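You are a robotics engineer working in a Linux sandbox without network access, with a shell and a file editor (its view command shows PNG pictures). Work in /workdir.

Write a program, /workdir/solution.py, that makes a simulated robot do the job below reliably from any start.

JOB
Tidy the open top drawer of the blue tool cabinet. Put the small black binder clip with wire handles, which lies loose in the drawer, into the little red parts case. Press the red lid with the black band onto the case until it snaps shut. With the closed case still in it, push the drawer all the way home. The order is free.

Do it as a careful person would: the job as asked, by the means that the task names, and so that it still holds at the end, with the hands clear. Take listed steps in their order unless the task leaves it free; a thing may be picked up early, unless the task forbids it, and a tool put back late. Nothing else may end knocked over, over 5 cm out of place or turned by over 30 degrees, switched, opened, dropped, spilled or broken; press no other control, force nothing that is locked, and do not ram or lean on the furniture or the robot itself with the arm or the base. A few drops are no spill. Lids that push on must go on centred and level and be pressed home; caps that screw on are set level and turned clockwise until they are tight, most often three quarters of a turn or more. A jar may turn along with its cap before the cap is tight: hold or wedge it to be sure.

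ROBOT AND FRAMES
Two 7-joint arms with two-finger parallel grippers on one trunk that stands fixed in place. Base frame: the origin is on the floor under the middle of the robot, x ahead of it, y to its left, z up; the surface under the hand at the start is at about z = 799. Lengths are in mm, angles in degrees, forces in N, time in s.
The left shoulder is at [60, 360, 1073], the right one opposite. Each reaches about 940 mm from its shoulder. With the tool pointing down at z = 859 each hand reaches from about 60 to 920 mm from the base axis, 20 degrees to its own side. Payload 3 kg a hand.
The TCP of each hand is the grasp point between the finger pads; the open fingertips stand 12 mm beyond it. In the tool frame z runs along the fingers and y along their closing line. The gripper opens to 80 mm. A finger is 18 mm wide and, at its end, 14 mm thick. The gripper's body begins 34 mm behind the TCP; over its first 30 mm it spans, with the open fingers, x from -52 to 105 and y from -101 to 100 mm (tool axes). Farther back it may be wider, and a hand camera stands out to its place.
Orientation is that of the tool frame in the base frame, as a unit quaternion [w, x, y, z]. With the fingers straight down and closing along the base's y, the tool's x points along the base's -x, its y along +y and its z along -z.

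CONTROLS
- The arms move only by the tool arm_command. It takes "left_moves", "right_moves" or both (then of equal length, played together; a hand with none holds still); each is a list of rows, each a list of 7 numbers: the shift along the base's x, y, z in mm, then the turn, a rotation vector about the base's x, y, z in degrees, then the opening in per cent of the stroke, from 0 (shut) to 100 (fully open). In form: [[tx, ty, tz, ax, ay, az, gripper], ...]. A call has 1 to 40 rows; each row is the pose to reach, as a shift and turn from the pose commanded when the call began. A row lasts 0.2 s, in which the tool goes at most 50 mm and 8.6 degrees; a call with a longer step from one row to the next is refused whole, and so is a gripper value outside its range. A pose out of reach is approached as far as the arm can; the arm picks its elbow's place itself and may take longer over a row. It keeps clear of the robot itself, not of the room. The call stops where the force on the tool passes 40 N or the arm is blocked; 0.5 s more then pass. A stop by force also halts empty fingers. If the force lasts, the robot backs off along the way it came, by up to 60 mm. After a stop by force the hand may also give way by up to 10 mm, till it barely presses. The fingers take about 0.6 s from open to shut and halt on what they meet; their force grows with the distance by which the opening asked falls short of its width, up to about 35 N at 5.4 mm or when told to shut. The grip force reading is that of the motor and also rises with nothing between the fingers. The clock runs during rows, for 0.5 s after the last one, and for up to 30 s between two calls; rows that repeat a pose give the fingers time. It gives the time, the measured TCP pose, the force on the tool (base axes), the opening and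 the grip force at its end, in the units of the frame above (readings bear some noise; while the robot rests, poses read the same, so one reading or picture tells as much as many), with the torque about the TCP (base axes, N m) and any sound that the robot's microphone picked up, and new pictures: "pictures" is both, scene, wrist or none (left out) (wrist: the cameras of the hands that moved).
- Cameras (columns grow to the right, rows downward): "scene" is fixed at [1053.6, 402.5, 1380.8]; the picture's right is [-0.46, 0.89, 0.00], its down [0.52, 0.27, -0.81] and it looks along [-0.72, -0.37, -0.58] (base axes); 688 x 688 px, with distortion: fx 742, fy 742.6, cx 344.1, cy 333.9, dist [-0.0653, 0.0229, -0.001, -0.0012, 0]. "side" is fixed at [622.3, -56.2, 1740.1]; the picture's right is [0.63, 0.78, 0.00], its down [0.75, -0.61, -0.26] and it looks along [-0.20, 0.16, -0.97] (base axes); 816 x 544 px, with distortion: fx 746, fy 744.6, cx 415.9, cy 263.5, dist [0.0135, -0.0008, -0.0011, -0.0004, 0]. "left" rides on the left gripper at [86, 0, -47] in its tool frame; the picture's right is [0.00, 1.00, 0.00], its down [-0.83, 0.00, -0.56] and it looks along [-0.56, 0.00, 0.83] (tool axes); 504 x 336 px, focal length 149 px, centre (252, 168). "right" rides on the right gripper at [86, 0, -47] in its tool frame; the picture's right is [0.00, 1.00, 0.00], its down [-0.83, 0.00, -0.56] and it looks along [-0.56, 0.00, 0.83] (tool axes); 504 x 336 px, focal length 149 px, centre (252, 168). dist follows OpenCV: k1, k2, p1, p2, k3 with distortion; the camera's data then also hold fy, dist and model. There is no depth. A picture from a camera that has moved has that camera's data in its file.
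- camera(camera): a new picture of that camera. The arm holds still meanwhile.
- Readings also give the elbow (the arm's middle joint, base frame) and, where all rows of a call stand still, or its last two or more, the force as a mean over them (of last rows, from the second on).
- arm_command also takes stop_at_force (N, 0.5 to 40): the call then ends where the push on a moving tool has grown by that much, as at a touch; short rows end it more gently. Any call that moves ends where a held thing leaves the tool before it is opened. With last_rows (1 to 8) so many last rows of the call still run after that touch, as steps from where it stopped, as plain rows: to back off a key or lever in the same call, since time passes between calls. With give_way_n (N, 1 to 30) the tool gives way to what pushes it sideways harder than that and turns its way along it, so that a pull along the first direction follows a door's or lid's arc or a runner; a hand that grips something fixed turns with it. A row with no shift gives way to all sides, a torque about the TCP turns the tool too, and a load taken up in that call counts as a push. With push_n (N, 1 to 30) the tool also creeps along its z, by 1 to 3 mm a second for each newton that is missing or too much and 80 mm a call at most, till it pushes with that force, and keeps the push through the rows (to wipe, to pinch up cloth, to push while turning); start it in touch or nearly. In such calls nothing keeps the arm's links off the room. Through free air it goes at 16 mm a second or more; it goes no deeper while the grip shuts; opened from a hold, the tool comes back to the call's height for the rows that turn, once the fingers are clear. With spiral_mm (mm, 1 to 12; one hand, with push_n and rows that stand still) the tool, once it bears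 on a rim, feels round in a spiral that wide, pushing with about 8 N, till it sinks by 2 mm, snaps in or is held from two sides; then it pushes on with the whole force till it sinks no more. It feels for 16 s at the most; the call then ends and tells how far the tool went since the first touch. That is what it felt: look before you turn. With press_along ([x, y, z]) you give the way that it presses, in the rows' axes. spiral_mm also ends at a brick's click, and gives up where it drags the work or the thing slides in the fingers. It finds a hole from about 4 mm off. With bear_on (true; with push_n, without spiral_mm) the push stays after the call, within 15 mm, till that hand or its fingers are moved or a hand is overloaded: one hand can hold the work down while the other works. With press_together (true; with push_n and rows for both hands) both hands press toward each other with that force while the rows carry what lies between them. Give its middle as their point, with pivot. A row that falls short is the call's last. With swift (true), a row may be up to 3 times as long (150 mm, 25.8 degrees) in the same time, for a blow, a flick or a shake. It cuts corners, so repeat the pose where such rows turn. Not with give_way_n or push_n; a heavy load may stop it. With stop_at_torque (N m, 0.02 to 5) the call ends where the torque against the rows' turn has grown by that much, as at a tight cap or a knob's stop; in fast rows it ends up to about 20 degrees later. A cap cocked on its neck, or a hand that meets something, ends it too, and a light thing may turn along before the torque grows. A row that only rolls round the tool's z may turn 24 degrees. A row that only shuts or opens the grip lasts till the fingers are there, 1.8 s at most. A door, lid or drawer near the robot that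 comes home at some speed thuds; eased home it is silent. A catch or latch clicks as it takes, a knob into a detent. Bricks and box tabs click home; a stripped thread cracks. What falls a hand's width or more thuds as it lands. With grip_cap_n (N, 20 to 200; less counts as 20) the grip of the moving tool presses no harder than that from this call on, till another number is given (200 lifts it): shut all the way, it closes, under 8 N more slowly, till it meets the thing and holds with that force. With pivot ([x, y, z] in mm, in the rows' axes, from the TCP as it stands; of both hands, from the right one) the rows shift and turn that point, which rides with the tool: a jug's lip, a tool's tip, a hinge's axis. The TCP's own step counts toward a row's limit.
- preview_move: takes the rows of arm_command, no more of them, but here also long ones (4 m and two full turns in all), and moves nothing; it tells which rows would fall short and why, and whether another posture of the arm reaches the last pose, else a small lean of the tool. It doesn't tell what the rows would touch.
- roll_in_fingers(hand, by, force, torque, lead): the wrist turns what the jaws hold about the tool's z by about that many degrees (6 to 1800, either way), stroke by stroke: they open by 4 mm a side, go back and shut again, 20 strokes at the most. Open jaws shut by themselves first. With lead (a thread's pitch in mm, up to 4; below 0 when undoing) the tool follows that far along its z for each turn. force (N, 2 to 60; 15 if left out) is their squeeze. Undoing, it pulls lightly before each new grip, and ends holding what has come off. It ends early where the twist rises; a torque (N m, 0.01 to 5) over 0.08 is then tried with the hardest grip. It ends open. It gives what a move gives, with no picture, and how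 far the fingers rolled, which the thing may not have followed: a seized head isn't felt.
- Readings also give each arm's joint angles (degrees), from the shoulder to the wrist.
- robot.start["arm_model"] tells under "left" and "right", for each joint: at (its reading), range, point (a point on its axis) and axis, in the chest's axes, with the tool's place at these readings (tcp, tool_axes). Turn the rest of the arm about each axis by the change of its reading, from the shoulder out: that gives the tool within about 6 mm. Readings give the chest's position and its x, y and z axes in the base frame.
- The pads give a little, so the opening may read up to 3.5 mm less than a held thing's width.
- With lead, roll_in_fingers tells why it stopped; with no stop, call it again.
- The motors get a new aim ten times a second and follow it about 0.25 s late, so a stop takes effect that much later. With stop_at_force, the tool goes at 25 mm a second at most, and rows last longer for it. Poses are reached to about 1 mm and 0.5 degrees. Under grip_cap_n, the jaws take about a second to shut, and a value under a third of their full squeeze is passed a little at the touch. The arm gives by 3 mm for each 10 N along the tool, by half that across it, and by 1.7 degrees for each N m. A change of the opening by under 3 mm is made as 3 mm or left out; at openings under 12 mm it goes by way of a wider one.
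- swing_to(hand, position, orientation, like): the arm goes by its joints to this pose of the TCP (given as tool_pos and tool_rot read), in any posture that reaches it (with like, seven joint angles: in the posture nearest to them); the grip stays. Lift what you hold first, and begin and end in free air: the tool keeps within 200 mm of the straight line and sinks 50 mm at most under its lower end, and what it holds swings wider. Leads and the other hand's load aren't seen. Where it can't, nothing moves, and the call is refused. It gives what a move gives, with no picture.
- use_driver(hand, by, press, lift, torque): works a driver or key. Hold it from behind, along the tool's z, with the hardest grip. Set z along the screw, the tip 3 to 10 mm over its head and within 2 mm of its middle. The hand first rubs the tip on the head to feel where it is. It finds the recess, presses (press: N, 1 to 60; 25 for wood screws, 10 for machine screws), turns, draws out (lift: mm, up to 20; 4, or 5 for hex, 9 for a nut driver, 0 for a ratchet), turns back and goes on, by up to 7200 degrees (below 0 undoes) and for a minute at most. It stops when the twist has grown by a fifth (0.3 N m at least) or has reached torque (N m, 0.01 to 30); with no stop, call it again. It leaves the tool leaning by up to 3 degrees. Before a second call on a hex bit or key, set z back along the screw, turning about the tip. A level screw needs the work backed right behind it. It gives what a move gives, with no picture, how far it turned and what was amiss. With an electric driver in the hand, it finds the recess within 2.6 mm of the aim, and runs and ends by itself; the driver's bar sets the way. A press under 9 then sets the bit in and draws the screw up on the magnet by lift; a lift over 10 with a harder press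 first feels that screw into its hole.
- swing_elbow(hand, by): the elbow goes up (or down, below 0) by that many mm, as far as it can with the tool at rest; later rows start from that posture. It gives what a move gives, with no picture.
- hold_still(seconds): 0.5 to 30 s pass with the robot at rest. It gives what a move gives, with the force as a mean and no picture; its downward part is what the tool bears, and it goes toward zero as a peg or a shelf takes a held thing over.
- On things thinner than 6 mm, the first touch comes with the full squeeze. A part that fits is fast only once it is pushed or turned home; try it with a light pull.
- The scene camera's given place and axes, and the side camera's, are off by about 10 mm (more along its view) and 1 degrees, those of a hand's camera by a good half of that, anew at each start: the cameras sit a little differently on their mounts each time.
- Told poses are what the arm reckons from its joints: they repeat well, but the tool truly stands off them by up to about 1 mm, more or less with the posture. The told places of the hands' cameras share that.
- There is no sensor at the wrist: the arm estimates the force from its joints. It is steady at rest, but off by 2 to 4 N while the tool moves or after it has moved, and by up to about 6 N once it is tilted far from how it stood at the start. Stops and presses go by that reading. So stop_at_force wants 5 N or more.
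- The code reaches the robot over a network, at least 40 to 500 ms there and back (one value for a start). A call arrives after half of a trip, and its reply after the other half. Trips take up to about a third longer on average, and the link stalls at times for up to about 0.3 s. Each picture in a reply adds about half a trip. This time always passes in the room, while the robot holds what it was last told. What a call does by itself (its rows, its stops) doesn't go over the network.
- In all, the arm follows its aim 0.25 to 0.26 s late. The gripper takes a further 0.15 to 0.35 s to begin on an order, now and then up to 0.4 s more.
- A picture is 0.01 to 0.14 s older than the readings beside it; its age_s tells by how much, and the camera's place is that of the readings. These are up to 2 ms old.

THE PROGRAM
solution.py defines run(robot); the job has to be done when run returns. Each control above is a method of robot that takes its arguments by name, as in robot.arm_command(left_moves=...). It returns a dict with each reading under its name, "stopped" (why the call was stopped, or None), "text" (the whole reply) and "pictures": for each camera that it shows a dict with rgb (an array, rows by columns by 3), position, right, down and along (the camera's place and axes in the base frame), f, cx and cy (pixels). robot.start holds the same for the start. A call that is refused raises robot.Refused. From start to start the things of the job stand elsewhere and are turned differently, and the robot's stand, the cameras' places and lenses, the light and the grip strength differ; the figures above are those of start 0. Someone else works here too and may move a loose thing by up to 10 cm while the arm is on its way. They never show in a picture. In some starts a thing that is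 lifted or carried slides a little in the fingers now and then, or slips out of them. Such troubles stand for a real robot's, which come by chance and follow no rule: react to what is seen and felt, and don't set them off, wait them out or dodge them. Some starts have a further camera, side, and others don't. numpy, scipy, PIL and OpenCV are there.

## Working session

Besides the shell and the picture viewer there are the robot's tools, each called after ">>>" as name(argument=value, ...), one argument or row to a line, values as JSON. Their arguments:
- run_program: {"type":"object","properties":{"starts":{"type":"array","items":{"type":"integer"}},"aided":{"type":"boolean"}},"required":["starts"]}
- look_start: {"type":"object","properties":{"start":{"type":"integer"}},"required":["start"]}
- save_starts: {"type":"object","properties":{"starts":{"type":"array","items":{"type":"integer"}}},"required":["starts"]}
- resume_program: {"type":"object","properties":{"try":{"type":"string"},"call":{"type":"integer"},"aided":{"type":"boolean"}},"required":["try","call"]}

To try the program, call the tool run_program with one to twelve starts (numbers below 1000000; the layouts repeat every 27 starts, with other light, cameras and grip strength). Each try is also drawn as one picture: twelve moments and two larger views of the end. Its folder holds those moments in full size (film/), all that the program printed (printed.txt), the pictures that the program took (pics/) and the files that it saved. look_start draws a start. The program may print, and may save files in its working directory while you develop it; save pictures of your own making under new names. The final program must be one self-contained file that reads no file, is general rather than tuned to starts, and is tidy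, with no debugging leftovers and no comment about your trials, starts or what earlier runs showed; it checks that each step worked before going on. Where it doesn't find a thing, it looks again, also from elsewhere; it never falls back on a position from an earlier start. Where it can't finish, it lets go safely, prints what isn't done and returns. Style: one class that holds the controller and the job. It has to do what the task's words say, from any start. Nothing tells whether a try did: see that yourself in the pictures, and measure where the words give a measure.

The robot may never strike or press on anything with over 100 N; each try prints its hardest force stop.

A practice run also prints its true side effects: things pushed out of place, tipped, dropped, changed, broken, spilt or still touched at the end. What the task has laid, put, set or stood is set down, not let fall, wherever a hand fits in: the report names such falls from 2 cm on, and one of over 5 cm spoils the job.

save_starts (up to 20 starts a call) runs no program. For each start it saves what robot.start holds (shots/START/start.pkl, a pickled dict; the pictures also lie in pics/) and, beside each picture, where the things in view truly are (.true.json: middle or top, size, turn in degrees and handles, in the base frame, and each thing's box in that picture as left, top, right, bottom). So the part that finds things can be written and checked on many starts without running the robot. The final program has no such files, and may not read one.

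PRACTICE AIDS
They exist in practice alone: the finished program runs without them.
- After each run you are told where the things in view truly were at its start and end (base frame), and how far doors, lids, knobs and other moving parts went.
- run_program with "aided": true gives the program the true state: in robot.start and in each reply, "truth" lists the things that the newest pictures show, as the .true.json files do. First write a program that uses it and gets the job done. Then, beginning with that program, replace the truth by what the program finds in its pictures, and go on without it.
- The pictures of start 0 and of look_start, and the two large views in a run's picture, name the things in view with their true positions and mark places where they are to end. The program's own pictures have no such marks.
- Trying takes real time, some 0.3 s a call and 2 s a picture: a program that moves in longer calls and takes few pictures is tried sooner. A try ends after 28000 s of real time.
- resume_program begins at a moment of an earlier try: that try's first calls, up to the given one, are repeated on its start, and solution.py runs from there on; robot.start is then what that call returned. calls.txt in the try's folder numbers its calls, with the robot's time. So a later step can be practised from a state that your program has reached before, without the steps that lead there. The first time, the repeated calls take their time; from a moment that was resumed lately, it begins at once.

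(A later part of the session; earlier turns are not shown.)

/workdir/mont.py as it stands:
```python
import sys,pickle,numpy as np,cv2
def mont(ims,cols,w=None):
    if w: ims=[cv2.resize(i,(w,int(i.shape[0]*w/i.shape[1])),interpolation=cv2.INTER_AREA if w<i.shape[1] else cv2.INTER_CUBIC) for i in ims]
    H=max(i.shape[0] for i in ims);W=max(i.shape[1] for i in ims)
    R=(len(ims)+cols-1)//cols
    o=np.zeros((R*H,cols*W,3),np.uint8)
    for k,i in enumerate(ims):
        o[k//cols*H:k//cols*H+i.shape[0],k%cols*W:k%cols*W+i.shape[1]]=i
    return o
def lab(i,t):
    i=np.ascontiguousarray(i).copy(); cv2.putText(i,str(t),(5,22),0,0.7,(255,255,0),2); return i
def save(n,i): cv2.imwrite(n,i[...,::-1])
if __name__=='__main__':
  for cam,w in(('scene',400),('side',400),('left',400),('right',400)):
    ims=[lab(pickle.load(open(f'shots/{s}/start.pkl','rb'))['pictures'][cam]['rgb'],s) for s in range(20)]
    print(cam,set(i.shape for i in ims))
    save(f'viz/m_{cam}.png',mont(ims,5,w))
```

View /workdir/viz/a.png

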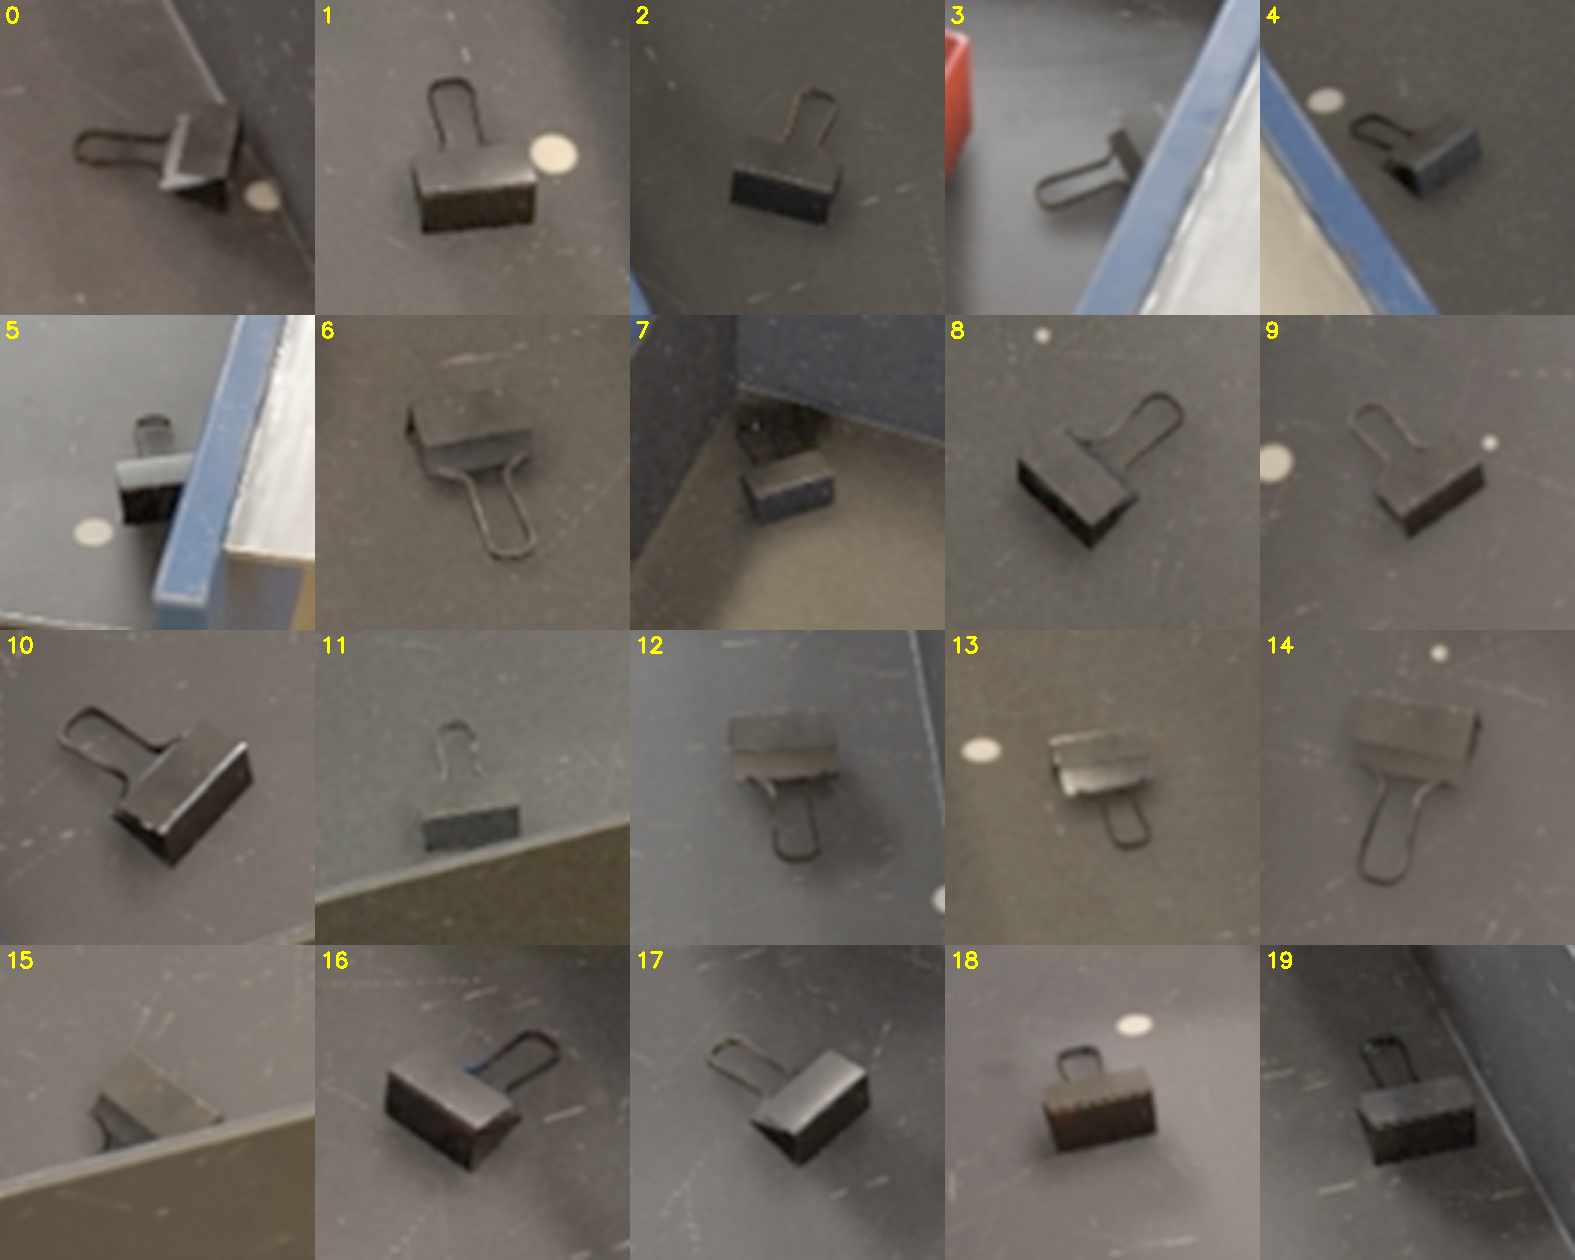

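View /workdir/shots/5/pics/000_scene.png

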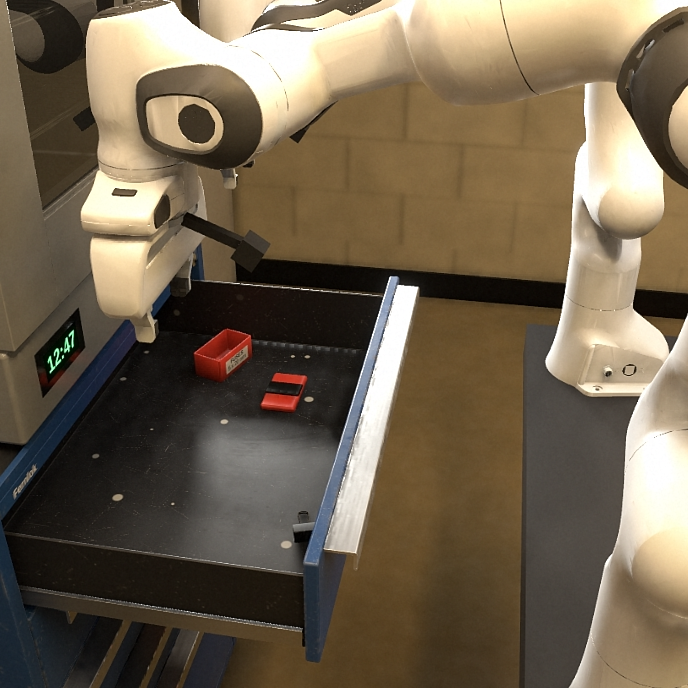

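View /workdir/shots/4/pics/000_scene.png

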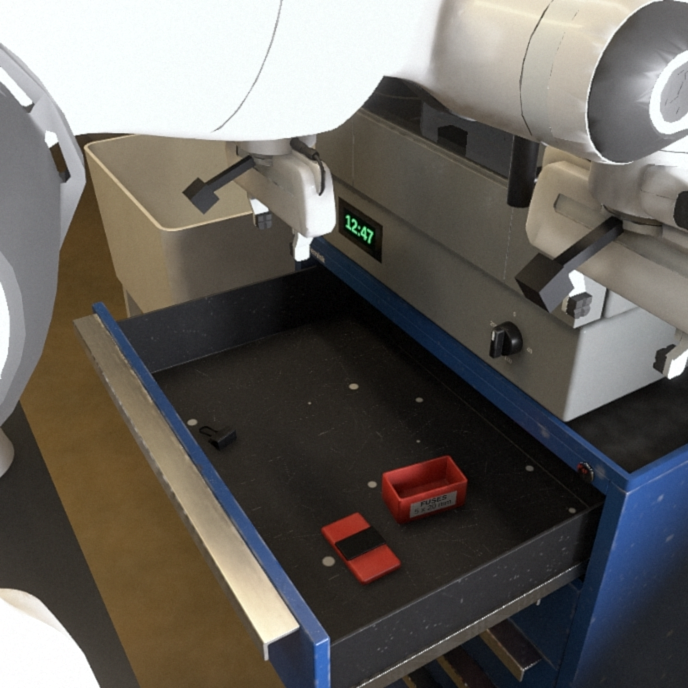

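```bash
cd /workdir; mkdir -p dev; cat > dev/base.py <<'E'
import numpy as np, pickle, os, time
from scipy.spatial.transform import Rotation as Rot
DOWN=np.diag([-1.,1,-1])
def Rz(a): return Rot.from_euler('z',a,degrees=True).as_matrix()
def Ry(a): return Rot.from_euler('y',a,degrees=True).as_matrix()
def Rx(a): return Rot.from_euler('x',a,degrees=True).as_matrix()
def q2R(q): return Rot.from_quat([q[1],q[2],q[3],q[0]]).as_matrix()
class B:
    def __init__(s,robot):
        s.r=robot; s.last=robot.start; s.T={}; s.upd(robot.start); s.log=[]
        s.p={h:np.array(s.last[h+'_tool_pos']) for h in('left','right')}
        s.R={h:q2R(s.last[h+'_tool_rot']) for h in('left','right')}
        s.g={h:s.last[h+'_grip_width']/0.8 for h in('left','right')}
    def upd(s,r):
        if 'left_tool_pos' in r: s.last=r
        for t in r.get('truth',[]) or []: s.T[t['name']]=t
    def move(s,h,p=None,R=None,g=None,step=40,astep=8,hold=0,**kw):
        p=s.p[h] if p is None else np.array(p,float); R=s.R[h] if R is None else R; g=s.g[h] if g is None else g
        d=p-s.p[h]; rv=Rot.from_matrix(R@s.R[h].T).as_rotvec(degrees=True)
        n=max(1,int(np.ceil(max(np.linalg.norm(d)/step,np.linalg.norm(rv)/astep))))
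        rows=[[*map(float,d*k/n),*map(float,rv*k/n),float(min(100,g))] for k in range(1,n+1)]
        rows+=[rows[-1]]*hold
        r=s.r.arm_command(**{h+'_moves':rows},**kw); s.upd(r); s.g[h]=g
        if r['stopped']:
            s.p[h]=np.array(r[h+'_tool_pos']); s.R[h]=q2R(r[h+'_tool_rot'])
        else: s.p[h]=p; s.R[h]=R
        print('t',r['time'],h,'to',p.round(1),'at',r[h+'_tool_pos'],'F',r[h+'_contact_force'],'w',r[h+'_grip_width'],'q',r[h+'_joint angles'],'stop',r['stopped'])
        return r
E
cat dev/base.py > solution.py; cat >> solution.py <<'E'
def run(robot):
    b=B(robot)
    print(os.getcwd(), os.path.exists('/workdir/dev/base.py'), os.cpu_count())
    d=b.T['top tool cabinet drawer']; o=np.array([*d['centre'][:2],0])
    b.move('right',[350,-450,1150])
    def go(u,v,z,yaw,tilt=0):
        r=b.move('left',o+[u,v,z],Rz(yaw)@Ry(tilt)@DOWN,pictures='wrist'); return r
    r=go(-50,200,1100,0); print(r['text']); print(r.keys())
    go(-50,0,1100,0,30)
    go(-200,0,1050,0,0)
    go(-100,-200,1000,0,0)
    go(-100,200,1000,0,0)
    go(0,200,1000,60,0)
    go(0,-150,1000,-60,0)
    go(0,-130,900,-90,0)
    go(40,-150,870,-90,0)
    go(40,-150,1000,-90,0)
    go(40,36,1000,-90,0)
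    go(40,36,890,-90,0)
    go(40,36,1000,-90,0)
    go(-30,0,980,-90,20)
    r=robot.camera(camera='scene'); print(r['text'], r.keys())
    print(robot.preview_move(left_moves=[[700,0,0,0,0,0,100]]))
E
```

```text
(no output)
```

>>> run_program(
  starts=[3],
  aided=true,
)

```text
start 3: the program ran to its end; ended at 33 s after 17 calls; force stops 0; side effects: none; picture: runs/002_start3/film.png
truly, at the start (base frame, mm): binder clip middle [451.0, 55.0, 807.0], turned -51.0 degrees; red fuse case middle [529.0, 86.0, 819.0], turned 90.0 degrees; top tool cabinet drawer middle [501.0, 50.0, 841.0], slid to 330.0 (shut 0.0, open 375.0); lab oven heat dial middle [699.0, -110.0, 1032.0], turned to -0.0 degrees (shut 0.0, open 270.0); fuse case lid middle [530.0, -100.0, 806.0], turned 90.0 degrees; lab oven door middle [716.0, 47.0, 1315.0], turned to 0.0 degrees (shut 0.0, open 110.0)
truly, at the end (base frame, mm): binder clip middle [451.0, 55.0, 807.0], turned -51.0 degrees; red fuse case middle [498.0, 178.0, 819.0], turned 90.0 degrees; top tool cabinet drawer middle [501.0, 50.0, 841.0], slid to 330.0 (shut 0.0, open 375.0); fuse case lid middle [530.0, -100.0, 806.0], turned 90.0 degrees; lab oven heat dial middle [699.0, -110.0, 1032.0], turned to -0.0 degrees (shut 0.0, open 270.0); lab oven door middle [716.0, 47.0, 1315.0], turned to 0.0 degrees (shut 0.0, open 110.0)
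truly, parts that move: top tool cabinet drawer slides from 0 (shut) to 375 (open) mm: 330 at the start, 330 to 330 on the way, 330 at the end; lab oven heat dial turns from 0 (shut) to 270 (open) degrees: -0 at the start, -0 to -0 on the way, -0 at the end; lab oven door turns from 0 (shut) to 110 (open) degrees: 0 at the start, 0 to 0 on the way, 0 at the end; second tool cabinet drawer slides from 0 (shut) to 375 (open) mm: 0 at the start, 0 to 0 on the way, 0 at the end
-15.0, 59.0, -4.1] stop None
t 23.3 left to [501. -80. 900.] at [500.5, -79.9, 900.0] F [-0.3, -1.2, 1.1] w 80.0 q [10.3, 30.8, 37.3, 109.9, -24.7, 47.6, -29.4] stop None
t 24.5 left to [ 541. -100.  870.] at [540.3, -99.7, 870.0] F [-0.1, -0.8, 0.6] w 80.0 q [14.4, 39.9, 33.6, 99.3, -27.7, 49.5, -29.8] stop None
t 26.1 left to [ 541. -100. 1000.] at [540.7, -99.8, 1000.1] F [-0.2, 0.0, 0.9] w 80.0 q [11.3, 29.2, 38.5, 95.6, -20.0, 62.2, -34.2] stop None
t 28.0 left to [ 541.   86. 1000.] at [540.6, 86.7, 999.8] F [0.8, -1.4, 0.5] w 80.0 q [-8.6, 6.9, 38.9, 122.8, -5.2, 51.8, -56.7] stop None
t 29.5 left to [541.  86. 890.] at [540.3, 85.8, 890.0] F [-0.3, -0.2, 2.5] w 80.0 q [-6.3, 20.1, 35.8, 126.1, -18.6, 38.9, -47.5] stop None
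t 31.0 left to [ 541.   86. 1000.] at [540.4, 85.9, 1000.0] F [2.4, -0.3, 1.3] w 80.0 q [-10.4, 7.2, 40.9, 122.7, -5.8, 52.0, -56.2] stop None
t 32.4 left to [471.  50. 980.] at [470.6, 50.8, 979.6] F [1.3, -0.3, 1.4] w 80.0 q [0.7, 10.6, 42.6, 120.7, -23.5, 67.8, -34.3] stop None
taken dict_keys(['stopped', 'text', 'taken', 'truth', 'pictures'])
{'stopped': None, 'text': 'left hand would fall short: row 1 (row 1: the arm is stretched; short by 411.0 mm and 0.0 degrees; no clear posture reaches the last pose from here)', 'left hand would fall short': 'row 1 (row 1: the arm is stretched; short by 411.0 mm and 0.0 degrees; no clear posture reaches the last pose from here)', 'truth': [{'name': 'binder clip', 'centre': [451.0, 55.0, 807.0], 'size': [32.0, 53.0, 17.0], 'yaw': -51.0, 'tilt': 0, 'foot_top_z': [799.0, 816.0]}, {'name': 'red fuse case', 'centre': [498.0, 178.0, 819.0], 'size': [90.0, 50.0, 40.0], 'yaw': 90.0, 'tilt': 0, 'foot_top_z': [799.0, 839.0]}, {'name': 'top tool cabinet drawer', 'centre': [501.0, 50.0, 841.0], 'handles': [[348.0, 50.0, 912.0]], 'moves': 'slides', 'axis': [-1.0, 0.0, 0.0], 'now': 330.0, 'shut_open': [0.0, 375.0]}, {'name': 'fuse case lid', 'centre': [530.0, -100.0, 806.0], 'size': [92.0, 52.0, 14.0], 'yaw': 90.0, 'tilt': 0, 'foot_top_z': [799.0, 812.0]}, {'name': 'lab oven heat dial', 'centre': [699.0, -110.0, 1032.0], 'handles': [[700.0, -110.0, 1032.0]], 'moves': 'turns', 'axis': [1.0, 0.0, 0.0], 'pivot': [710.0, -110.0, 1032.0], 'now': -0.0, 'shut_open': [0.0, 270.0]}, {'name': 'lab oven door', 'centre': [716.0, 47.0, 1315.0], 'handles': [[650.0, -155.0, 1315.0]], 'moves': 'turns', 'axis': [0.0, 0.0, -1.0], 'pivot': [715.0, 288.0, 1250.0], 'now': 0.0, 'shut_open': [0.0, 110.0]}], 'pictures': {}}
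```

```bash
cd /workdir; ls runs/002_start3 runs/002_start3/pics runs/002_start3/film; head -40 runs/002_start3/printed.txt; cat runs/002_start3/calls.txt | cut -c1-200 | head -8; cat > t2.py <<'E'
from mont import *
import glob,sys
fs=sorted(glob.glob(sys.argv[1]))
cols=int(sys.argv[2]) if len(sys.argv)>2 else 4
w=int(sys.argv[3]) if len(sys.argv)>3 else None
ims=[lab((255*(cv2.imread(f)[...,::-1]/255.)**0.7).astype(np.uint8),f.split('/')[-1][:-4]) for f in fs]
save('viz/a.png',mont(ims,cols,w))
E
python3 t2.py 'runs/002_start3/pics/*left.png'
```

```text
runs/002_start3:
calls.txt
film
film.png
pics
printed.txt
solution.py

runs/002_start3/film:
00_0s.png
01_5s.png
02_5s.png
03_12s.png
04_18s.png
05_18s.png
06_23s.png
07_23s.png
08_30s.png
09_33s.png
10_33s.png
11_33s.png

runs/002_start3/pics:
000_left.json
000_left.png
000_right.json
000_right.png
000_scene.json
000_scene.png
000_side.json
000_side.png
002_left.json
002_left.png
004_left.json
004_left.png
005_left.json
005_left.png
006_left.json
006_left.png
008_left.json
008_left.png
009_left.json
009_left.png
011_left.json
011_left.png
012_left.json
012_left.png
014_left.json
014_left.png
015_left.json
015_left.png
016_left.json
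016_left.png
017_left.json
017_left.png
019_left.json
019_left.png
020_left.json
020_left.png
021_scene.json
021_scene.png
/workdir/runs/002_start3 True 2
t 3.4 right to [ 350. -450. 1150.] at [350.7, -449.8, 1149.7] F [0.8, -0.5, 2.1] w 80.0 q [6.2, -49.9, -17.3, 147.7, -13.3, 81.1, -3.1] stop None
t 5.0 left to [ 451.  250. 1100.] at [451.0, 250.1, 1099.5] F [1.8, -0.5, 0.8] w 80.0 q [8.4, -26.5, 6.7, 141.1, 3.1, 65.0, 13.2] stop None
time: 5.0
left_tool_pos: [451.0, 250.1, 1099.5]
left_tool_rot: [0.002, -0.001, 1.0, 0.002]
left_contact_force: [1.8, -0.5, 0.8]
left_ft_torque: [0.21, 0.21, -0.03]
left_grip_width: 80.0
left_gripper_force: 0.1
left_joint angles: [8.4, -26.5, 6.7, 141.1, 3.1, 65.0, 13.2]
left_elbow: [-8.1, 359.9, 1392.0]
right_tool_pos: [351.2, -449.7, 1149.6]
right_tool_rot: [0.0, 0.0, 1.0, 0.0]
right_contact_force: [2.3, -0.9, 0.1]
right_ft_torque: [0.05, 0.18, -0.07]
right_grip_width: 80.0
right_gripper_force: 0.0
right_joint angles: [6.2, -49.9, -17.3, 147.7, -13.3, 81.1, -3.1]
right_elbow: [-126.9, -405.2, 1336.9]
left joints allow a turn about the tool's z of: [280.0, -160.0]
chest position: [0.2, 0.1, 1072.8]
chest axes: [[1.0, 0.0001, -0.0003], [-0.0001, 1.0, 0.0], [0.0003, 0.0, 1.0]]
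dict_keys(['stopped', 'text', 'time', 'left_tool_pos', 'left_tool_rot', 'left_contact_force', 'left_ft_torque', 'left_grip_width', 'left_gripper_force', 'left_joint angles', 'left_elbow', 'right_tool_pos', 'right_tool_rot', 'right_contact_force', 'right_ft_torque', 'right_grip_width', 'right_gripper_force', 'right_joint angles', 'right_elbow', "left joints allow a turn about the tool's z of", 'chest position', 'chest axes', 'truth', 'pictures'])
t 7.0 left to [ 451.   50. 1100.] at [450.6, 49.4, 1100.5] F [1.2, 2.9, 2.3] w 80.0 q [16.3, 6.6, 16.5, 104.7, 13.9, 94.8, 30.9] stop None
t 9.5 left to [ 301.   50. 1050.] at [301.2, 49.2, 1049.7] F [0.7, 1.0, 0.5] w 80.0 q [24.4, -28.7, 26.4, 147.9, 14.6, 59.1, 40.5] stop None
t 11.6 left to [ 401. -150. 1000.] at [401.4, -150.4, 1000.0] F [0.4, -1.0, 1.0] w 80.0 q [24.7, 18.3, 34.1, 108.8, -12.0, 56.6, 64.3] stop None
t 14.4 left to [ 401.  250. 1000.] at [401.2, 249.9, 999.7] F [0.2, -1.2, 1.2] w 80.0 q [7.3, -28.8, 10.9, 158.2, 7.2, 50.2, 12.3] stop None
t 17.7 left to [ 501.  250. 1000.] at [500.5, 250.2, 1000.4] F [0.7, -1.7, -0.9] w 80.0 q [-6.2, -11.3, 20.1, 141.9, 5.0, 48.8, 70.3] stop None
t 21.6 left to [ 501. -100. 1000.] at [500.4, -100.2, 1000.4] F [2.1, 1.4, -0.4] w 80.0 q [15.2, 22.8, 34.9, 103.0, -15.0, 59.0, -4.1] stop None
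t 23.3 left to [501. -80. 900.] at [500.5, -79.9, 900.0] F [-0.3, -1.2, 1.1] w 80.0 q [10.3, 30.8, 37.3, 109.9, -24.7, 47.6, -29.4] stop None
t 24.5 left to [ 541. -100.  870.] at [540.3, -99.7, 870.0] F [-0.1, -0.8, 0.6] w 80.0 q [14.4, 39.9, 33.6, 99.3, -27.7, 49.5, -29.8] stop None
t 26.1 left to [ 541. -100. 1000.] at [540.7, -99.8, 1000.1] F [-0.2, 0.0, 0.9] w 80.0 q [11.3, 29.2, 38.5, 95.6, -20.0, 62.2, -34.2] stop None
t 28.0 left to [ 541.   86. 1000.] at [540.6, 86.7, 999.8] F [0.8, -1.4, 0.5] w 80.0 q [-8.6, 6.9, 38.9, 122.8, -5.2, 51.8, -56.7] stop None
t 29.5 left to [541.  86. 890.] at [540.3, 85.8, 890.0] F [-0.3, -0.2, 2.5] w 80.0 q [-6.3, 20.1, 35.8, 126.1, -18.6, 38.9, -47.5] stop None
t 31.0 left to [ 541.   86. 1000.] at [540.4, 85.9, 1000.0] F [2.4, -0.3, 1.3] w 80.0 q [-10.4, 7.2, 40.9, 122.7, -5.8, 52.0, -56.2] stop None
t 32.4 left to [471.  50. 980.] at [470.6, 50.8, 979.6] F [1.3, -0.3, 1.4] w 80.0 q [0.7, 10.6, 42.6, 120.7, -23.5, 67.8, -34.3] stop None
taken dict_keys(['stopped', 'text', 'taken', 'truth', 'pictures'])
{'stopped': None, 'text': 'left hand would fall short: row 1 (row 1: the arm is stretched; short by 411.0 mm and 0.0 degrees; no clear posture reaches the last pose from here)', 'left hand would fall short': 'row 1 (row 1: the arm is stretched; short by 411.0 mm and 0.0 degrees; no clear posture reaches the last pose from here)', 'truth': [{'name': 'binder clip', 'centre': [451.0, 55.0, 807.0], 'size': [32.0, 53.0, 17.0], 'yaw': -51.0, 'tilt': 0, 'foot_top_z': [799.0, 816.0]}, {'name': 'red fuse case', 'centre': [498.0, 178.0, 819.0], 'size': [90.0, 50.0, 40.0], 'yaw': 90.0, 'tilt': 0, 'foot_top_z': [799.0, 839.0]}, {'name': 'top tool cabinet drawer', 'centre': [501.0, 50.0, 841.0], 'handles': [[348.0, 50.0, 912.0]], 'moves': 'slides',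 'axis': [-1.0, 0.0, 0.0], 'now': 330.0, 'shut_open': [0.0, 375.0]}, {'name': 'fuse case lid', 'centre': [530.0, -100.0, 806.0], 'size': [92.0, 52.0, 14.0], 'yaw': 90.0, 'tilt': 0, 'foot_top_z': [799.0, 812.0]}, {'name': 'lab oven heat dial', 'centre': [699.0, -110.0, 1032.0], 'handles': [[700.0, -110.0, 1032.0]], 'moves': 'turns', 'axis': [1.0, 0.0, 0.0], 'pivot': [710.0, -110.0, 1032.0], 'now': -0.0, 'shut_open': [0.0, 270.0]}, {'name': 'lab oven door', 'centre': [716.0, 47.0, 1315.0], 'handles': [[650.0, -155.0, 1315.0]], 'moves': 'turns', 'axis': [0.0, 0.0, -1.0], 'pivot': [715.0, 288.0, 1250.0], 'now': 0.0, 'shut_open': [0.0, 110.0]}], 'pictures': {}}
1 3.4 s arm_command
2 5.0 s arm_command
3 7.0 s arm_command
4 9.5 s arm_command
5 11.6 s arm_command
6 14.4 s arm_command
7 17.7 s arm_command
8 21.6 s arm_command
```

View /workdir/viz/a.png

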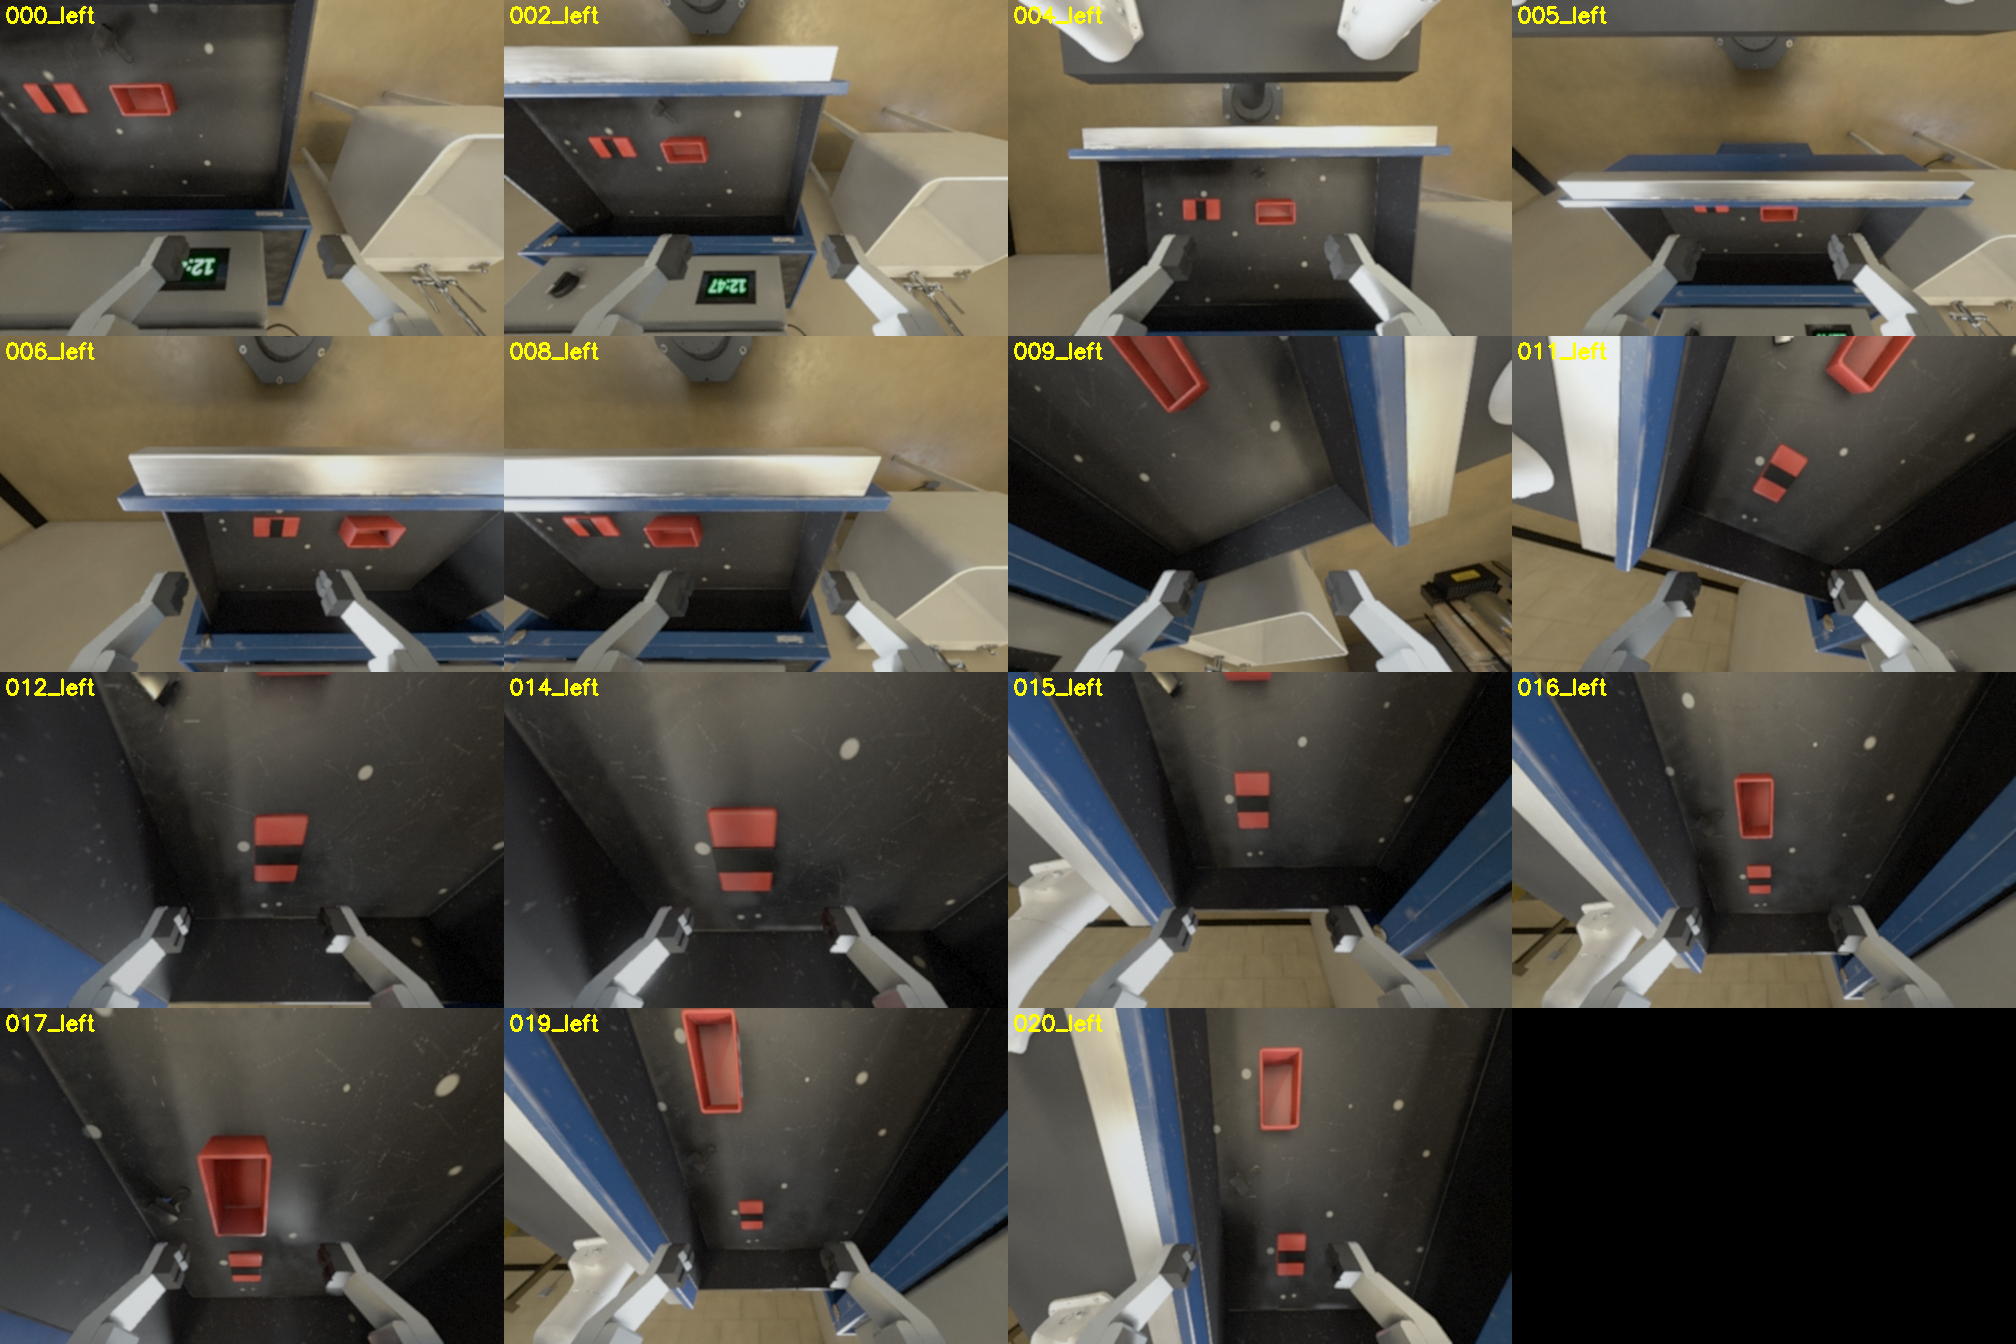

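```bash
cd /workdir; cat > dev/cam.py <<'E'
import numpy as np, json, glob, cv2
from scipy.spatial.transform import Rotation as Rot
class Cam:
    def __init__(s,j,rgb=None):
        s.j=j; s.rgb=rgb; s.p0=np.array(j['position'],float); R=np.array([j['right'],j['down'],j['along']],float).T
        U,_,V=np.linalg.svd(R); s.R0=U@V; s.p=s.p0.copy(); s.R=s.R0.copy()
        s.f=np.array([j['f'],j.get('fy',j['f'])]); s.c=np.array([j['cx'],j['cy']],float)-.5; s.d=np.array(j.get('dist',np.zeros(5)),float)
    def fix(s,x):
        s.p=s.p0+s.R0@x[:3]; s.R=s.R0@Rot.from_rotvec(np.radians(x[3:6])).as_matrix(); return s
    def proj(s,P):
        q=(np.asarray(P,float)-s.p)@s.R; x=q[...,0]/q[...,2]; y=q[...,1]/q[...,2]; r=x*x+y*y
        k1,k2,p1,p2,k3=s.d; k=1+r*(k1+r*(k2+r*k3))
        return np.stack([x*k+2*p1*x*y+p2*(r+2*x*x),y*k+p1*(r+2*y*y)+2*p2*x*y],-1)*s.f+s.c
    def depth(s,P): return (np.asarray(P,float)-s.p)@s.R[:,2]
    def ray(s,uv):
        uv=np.asarray(uv,float); K=np.array([[s.f[0],0,s.c[0]],[0,s.f[1],s.c[1]],[0,0,1]])
        n=cv2.undistortPoints(uv.reshape(-1,1,2),K,s.d).reshape(uv.shape)
        return np.concatenate([n,np.ones(n.shape[:-1]+(1,))],-1)@s.R.T
    def onz(s,uv,z):
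        r=s.ray(uv); return s.p+r*((z-s.p[2])/r[...,2:])
def load(f):
    return Cam(json.load(open(f[:-4]+'.json')),cv2.imread(f)[...,::-1].copy())
def dots(c):
    g=c.rgb.min(2).astype(np.float32); bg=cv2.medianBlur(c.rgb.min(2),31).astype(np.float32)
    m=((g-bg>22)&(bg<110)).astype(np.uint8); n,l,st,ce=cv2.connectedComponentsWithStats(m)
    out=[]
    for i in range(1,n):
        x,y,w,h,a=st[i]
        if a<3 or a>500 or a<.55*w*h or max(w,h)>2.5*min(w,h) or x<2 or y<2 or x+w>g.shape[1]-3 or y+h>g.shape[0]-3: continue
        d=np.clip((g-bg)[y-2:y+h+2,x-2:x+w+2]-6,0,None); Y,X=np.mgrid[y-2:y+h+2,x-2:x+w+2]
        out.append([(d*X).sum()/d.sum(),(d*Y).sum()/d.sum()])
    return np.array(out).reshape(-1,2)
E
cat > t3.py <<'E'
import sys; sys.path.insert(0,'dev')
from cam import *
from scipy.optimize import least_squares
from scipy.cluster.hierarchy import fclusterdata
cams=[load(f) for f in sorted(glob.glob('runs/002_start3/pics/*left.png'))]
D=[dots(c) for c in cams]
x=np.zeros(6); z=799
for it,thr in enumerate((10,6,4)):
    obs=[]
    for i,c in enumerate(cams):
        c.fix(x)
        if len(D[i]):
          for uv,P in zip(D[i],c.onz(D[i],z)):
            if -100<P[0]-501<230 and abs(P[1]-50)<290: obs.append((i,uv,P))
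    l=fclusterdata(np.array([o[2] for o in obs]),thr,'distance',method='average')
    ids=[k for k in set(l) if (l==k).sum()>=3]
    O=[(o[0],o[1],ids.index(k)) for o,k in zip(obs,l) if k in ids]
    P0=np.array([np.mean([o[2][:2] for o,k in zip(obs,l) if k==j],0) for j in ids])
    def res(v):
        for c in cams:c.fix(v[:6])
        P=v[7:].reshape(-1,2)
        return np.concatenate([cams[i].proj([*P[k],v[6]])-uv for i,uv,k in O])
    r=least_squares(res,np.r_[x,z,P0.ravel()],loss='soft_l1',f_scale=.5)
    x=r.x[:6]; z=r.x[6]
    print(len(O),x.round(2),z,np.median(abs(r.fun)),r.fun.std(), np.sqrt(np.diag(np.linalg.inv(r.jac.T@r.jac)))[:7]*.3)
print((r.x[7:].reshape(-1,2)-[501,50]).round(1))
np.save('he3.npy',x)
from mont import *
ims=[]
for k in (1,2,6,7):
    c=cams[k]; im=cv2.resize((255*(c.rgb/255.)**.6).astype(np.uint8),None,fx=2,fy=2,interpolation=cv2.INTER_CUBIC)
    for X in range(0,504,50):
        for Y in range(0,336,50):
            cv2.drawMarker(im,(2*X,2*Y),(255,255,0),cv2.MARKER_CROSS,6)
    ims.append(lab(im,k))
save('viz/a.png',mont(ims,2))
E
python3 t3.py
```

```text
72 [-0.19 -7.24  4.21 -0.45  0.01  0.21] 800.174064204844 0.201595015728131 0.41387894945614473 [0.23597937 0.44278666 0.5145751  0.04403999 0.03536443 0.04028445
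 0.65352058]
90 [ 0.07 -7.22  3.87 -0.48 -0.01  0.15] 801.1578230044342 0.23433134323788352 0.47155992700008587 [0.21676488 0.41429427 0.47159551 0.0425449  0.03367495 0.03688838
 0.59353804]
85 [ 0.03 -7.2   3.87 -0.48  0.    0.15] 801.0383369832516 0.23327221706063028 0.4327250459615629 [0.21871749 0.41282908 0.47011362 0.04251764 0.03403613 0.0380089
 0.59230773]
[[  17.2 -262.9]
 [  40.5 -259.4]
 [ -11.3 -144.6]
 [ -98.9   84.3]
 [ -49.9  160.6]
 [ 181.5  117.9]
 [ 108.2  116.3]
 [  96.3  -66.1]
 [ 190.9  -29.1]]
```

View /workdir/viz/a.png

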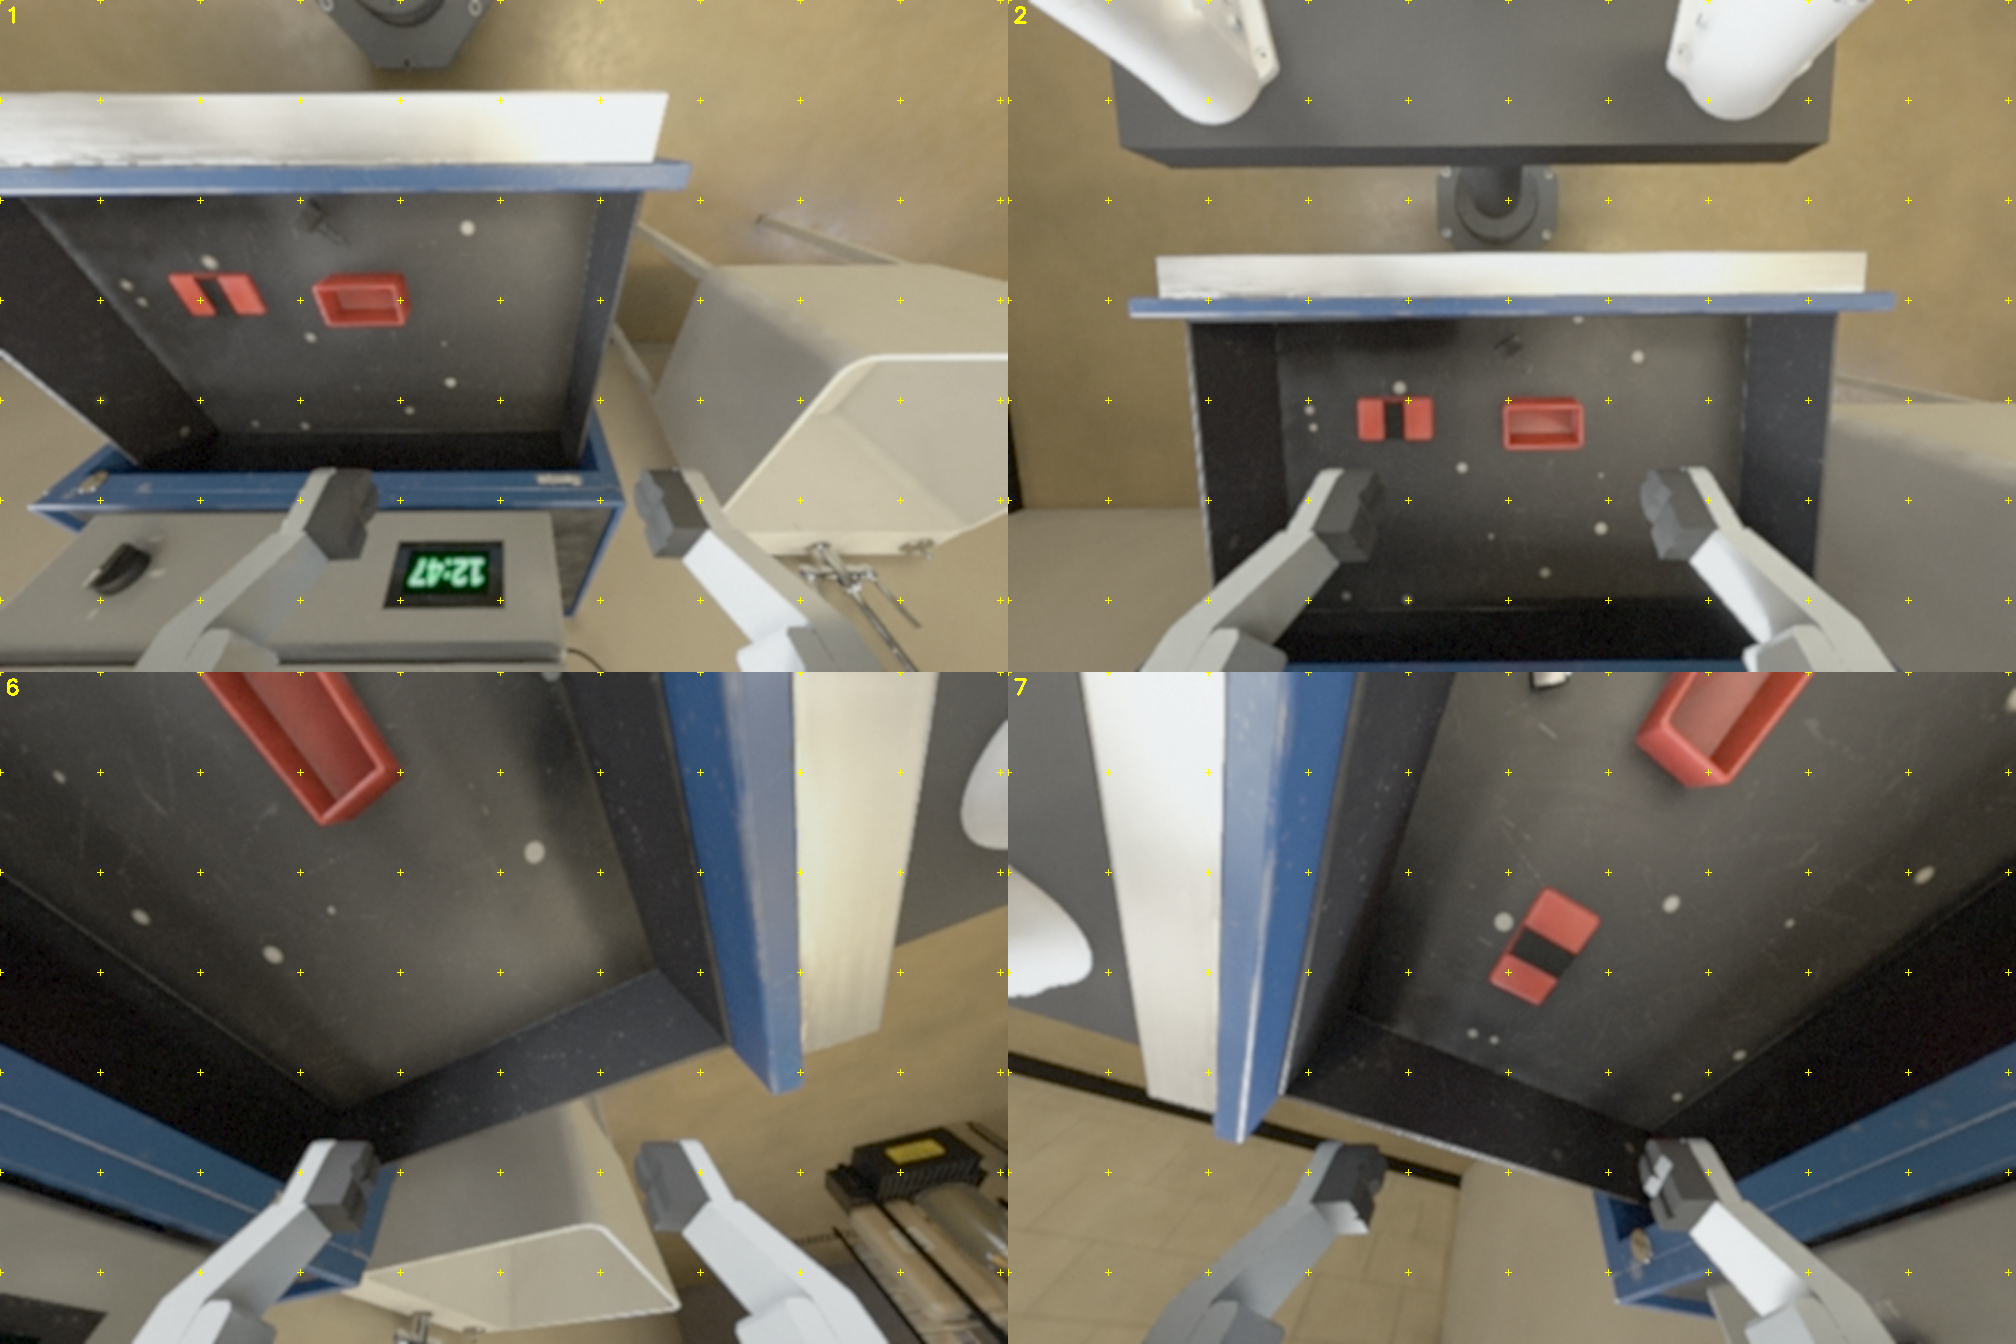

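```bash
cd /workdir; cat > t4.py <<'E'
import sys; sys.path.insert(0,'dev')
from cam import *
from scipy.optimize import least_squares
x=np.load('he3.npy')
cams=[load(f).fix(x) for f in sorted(glob.glob('runs/002_start3/pics/*left.png'))]
off={1:(0,0),2:(1008,0),6:(0,672),7:(1008,672)}
pts={'hf':[(1,1,667,93),(2,-1,1157,257),(2,1,1866,252),(6,1,880,1030),(7,-1,1148,1097)],
'hb':[(1,1,653,161),(2,-1,1160,298),(2,1,1864,292)],
'pf':[(1,1,690,162),(2,-1,1130,299),(2,1,1893,293),(6,1,802,1085),(7,-1,1215,1135)],
'pb':[(1,1,686,190),(2,-1,1129,317),(2,1,1893,310),(6,1,775,1092),(7,-1,1242,1142)],
'wt':[(6,1,726,1042),(7,-1,1283,1093)],'fl':[(6,1,658,968),(7,-1,1352,1010)],'fb':[(6,1,343,1108),(7,-1,1648,1130),(1,-1,218,432),(1,1,560,432)],
'ct':[(1,-1,28,508),(1,1,624,503),(7,-1,1617,1302)],'ob':[(1,-1,95,516),(1,1,549,513)]}
for n,L in pts.items():
    def res(p): return np.concatenate([cams[i].proj([501+p[0],50+s*p[1],p[2]])-(np.array([a,b])-off[i]-.5)/2 for i,s,a,b in L])
    r=least_squares(res,[0,300,880]); print(n,r.x.round(1),abs(r.fun).max().round(1))
E
python3 t4.py
```

```text
hf [-155.2  290.1  930.2] 1.2
hb [-122.9  292.3  929.1] 0.9
pf [-122.2  314.4  930.8] 1.0
pb [-108.1  316.3  930.4] 1.9
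wt [-100.5  290.9  905.8] 0.8
fl [-104.2  307.5  787.8] 1.7
fb [295.5 299.4 801.4] 1.5
ct [210.1 335.9 971.1] 0.9
ob [209.7 250.4 980.1] 0.2
```

```bash
cd /workdir; cat > t5.py <<'E'
import sys; sys.path.insert(0,'dev')
from cam import *
from mont import *
import itertools
def q2R(q): return Rot.from_quat([q[1],q[2],q[3],q[0]]).as_matrix()
def box(im,c,R,p,lo,hi,col,S):
    C=np.array(list(itertools.product(*zip(lo,hi))),float)@R.T+p
    for i in range(8):
        for b in(1,2,4):
            if not i&b:
                if min(c.depth(C[[i,i|b]]))<30: continue
                a,e=((c.proj(C[[i,i|b]])+.5)*S).astype(int); cv2.line(im,tuple(a),tuple(e),col,1,cv2.LINE_AA)
def sph(im,c,P,r,col,S):
    if c.depth(P)>50: cv2.circle(im,tuple(((c.proj(P)+.5)*S).astype(int)),int(r*c.f[0]/c.depth(P)*S),col,1,cv2.LINE_AA)
def calib(c,s,name):
    from scipy.optimize import least_squares
    return c
ims=[]
for s,cam,h in((5,'scene','left'),(14,'scene','left'),(13,'scene','left'),(6,'side','right'),(10,'side','left'),(4,'side','left')):
    st=pickle.load(open(f'shots/{s}/start.pkl','rb')); c=load(f'shots/{s}/pics/000_{cam}.png'); S=2
    im=cv2.resize(c.rgb,None,fx=S,fy=S,interpolation=cv2.INTER_CUBIC)
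    p=np.array(st[h+'_tool_pos']);R=q2R(st[h+'_tool_rot'])
    box(im,c,R,p,(-22,-101,-100),(22,101,-34),(255,0,0),S)
    box(im,c,R,p,(-52,-22,-75),(-25,22,-34),(0,255,0),S)
    box(im,c,R,p,(72,-15,-68),(105,15,-36),(0,255,255),S)
    for sg in(1,-1): box(im,c,R,p,(-9,sg*40,-34),(9,sg*54,12),(255,0,255),S)
    m=st['arm_model'][h]; P=np.array(m['point'])+st['chest position']; A=np.array(m['axis']); z=R[:,2]
    a6=A[5]; f=P[4]-P[3]; a5=A[4]*np.sign(A[4]@f)
    W=P[4]; F=p-207*z
    for q,r in[(W,50),(W+30*a6,50),(W+82*a6,50),(W-220*a5,55),(W-140*a5+80*a6,25),(W-80*a5+90*a6,25),(F,45),(F-35*z,45),(F+70*z,45),(P[3],55)]:
        sph(im,c,q,r,(255,255,0),S)
    u=((c.proj(p-130*z))*S).astype(int)
    ims.append(lab(cv2.getRectSubPix(im,(660,660),(float(np.clip(u[0],330,im.shape[1]-330)),float(np.clip(u[1],330,im.shape[0]-330)))),s))
save('viz/a.png',mont(ims,3))
E
python3 t5.py
```

```text
(no output)
```

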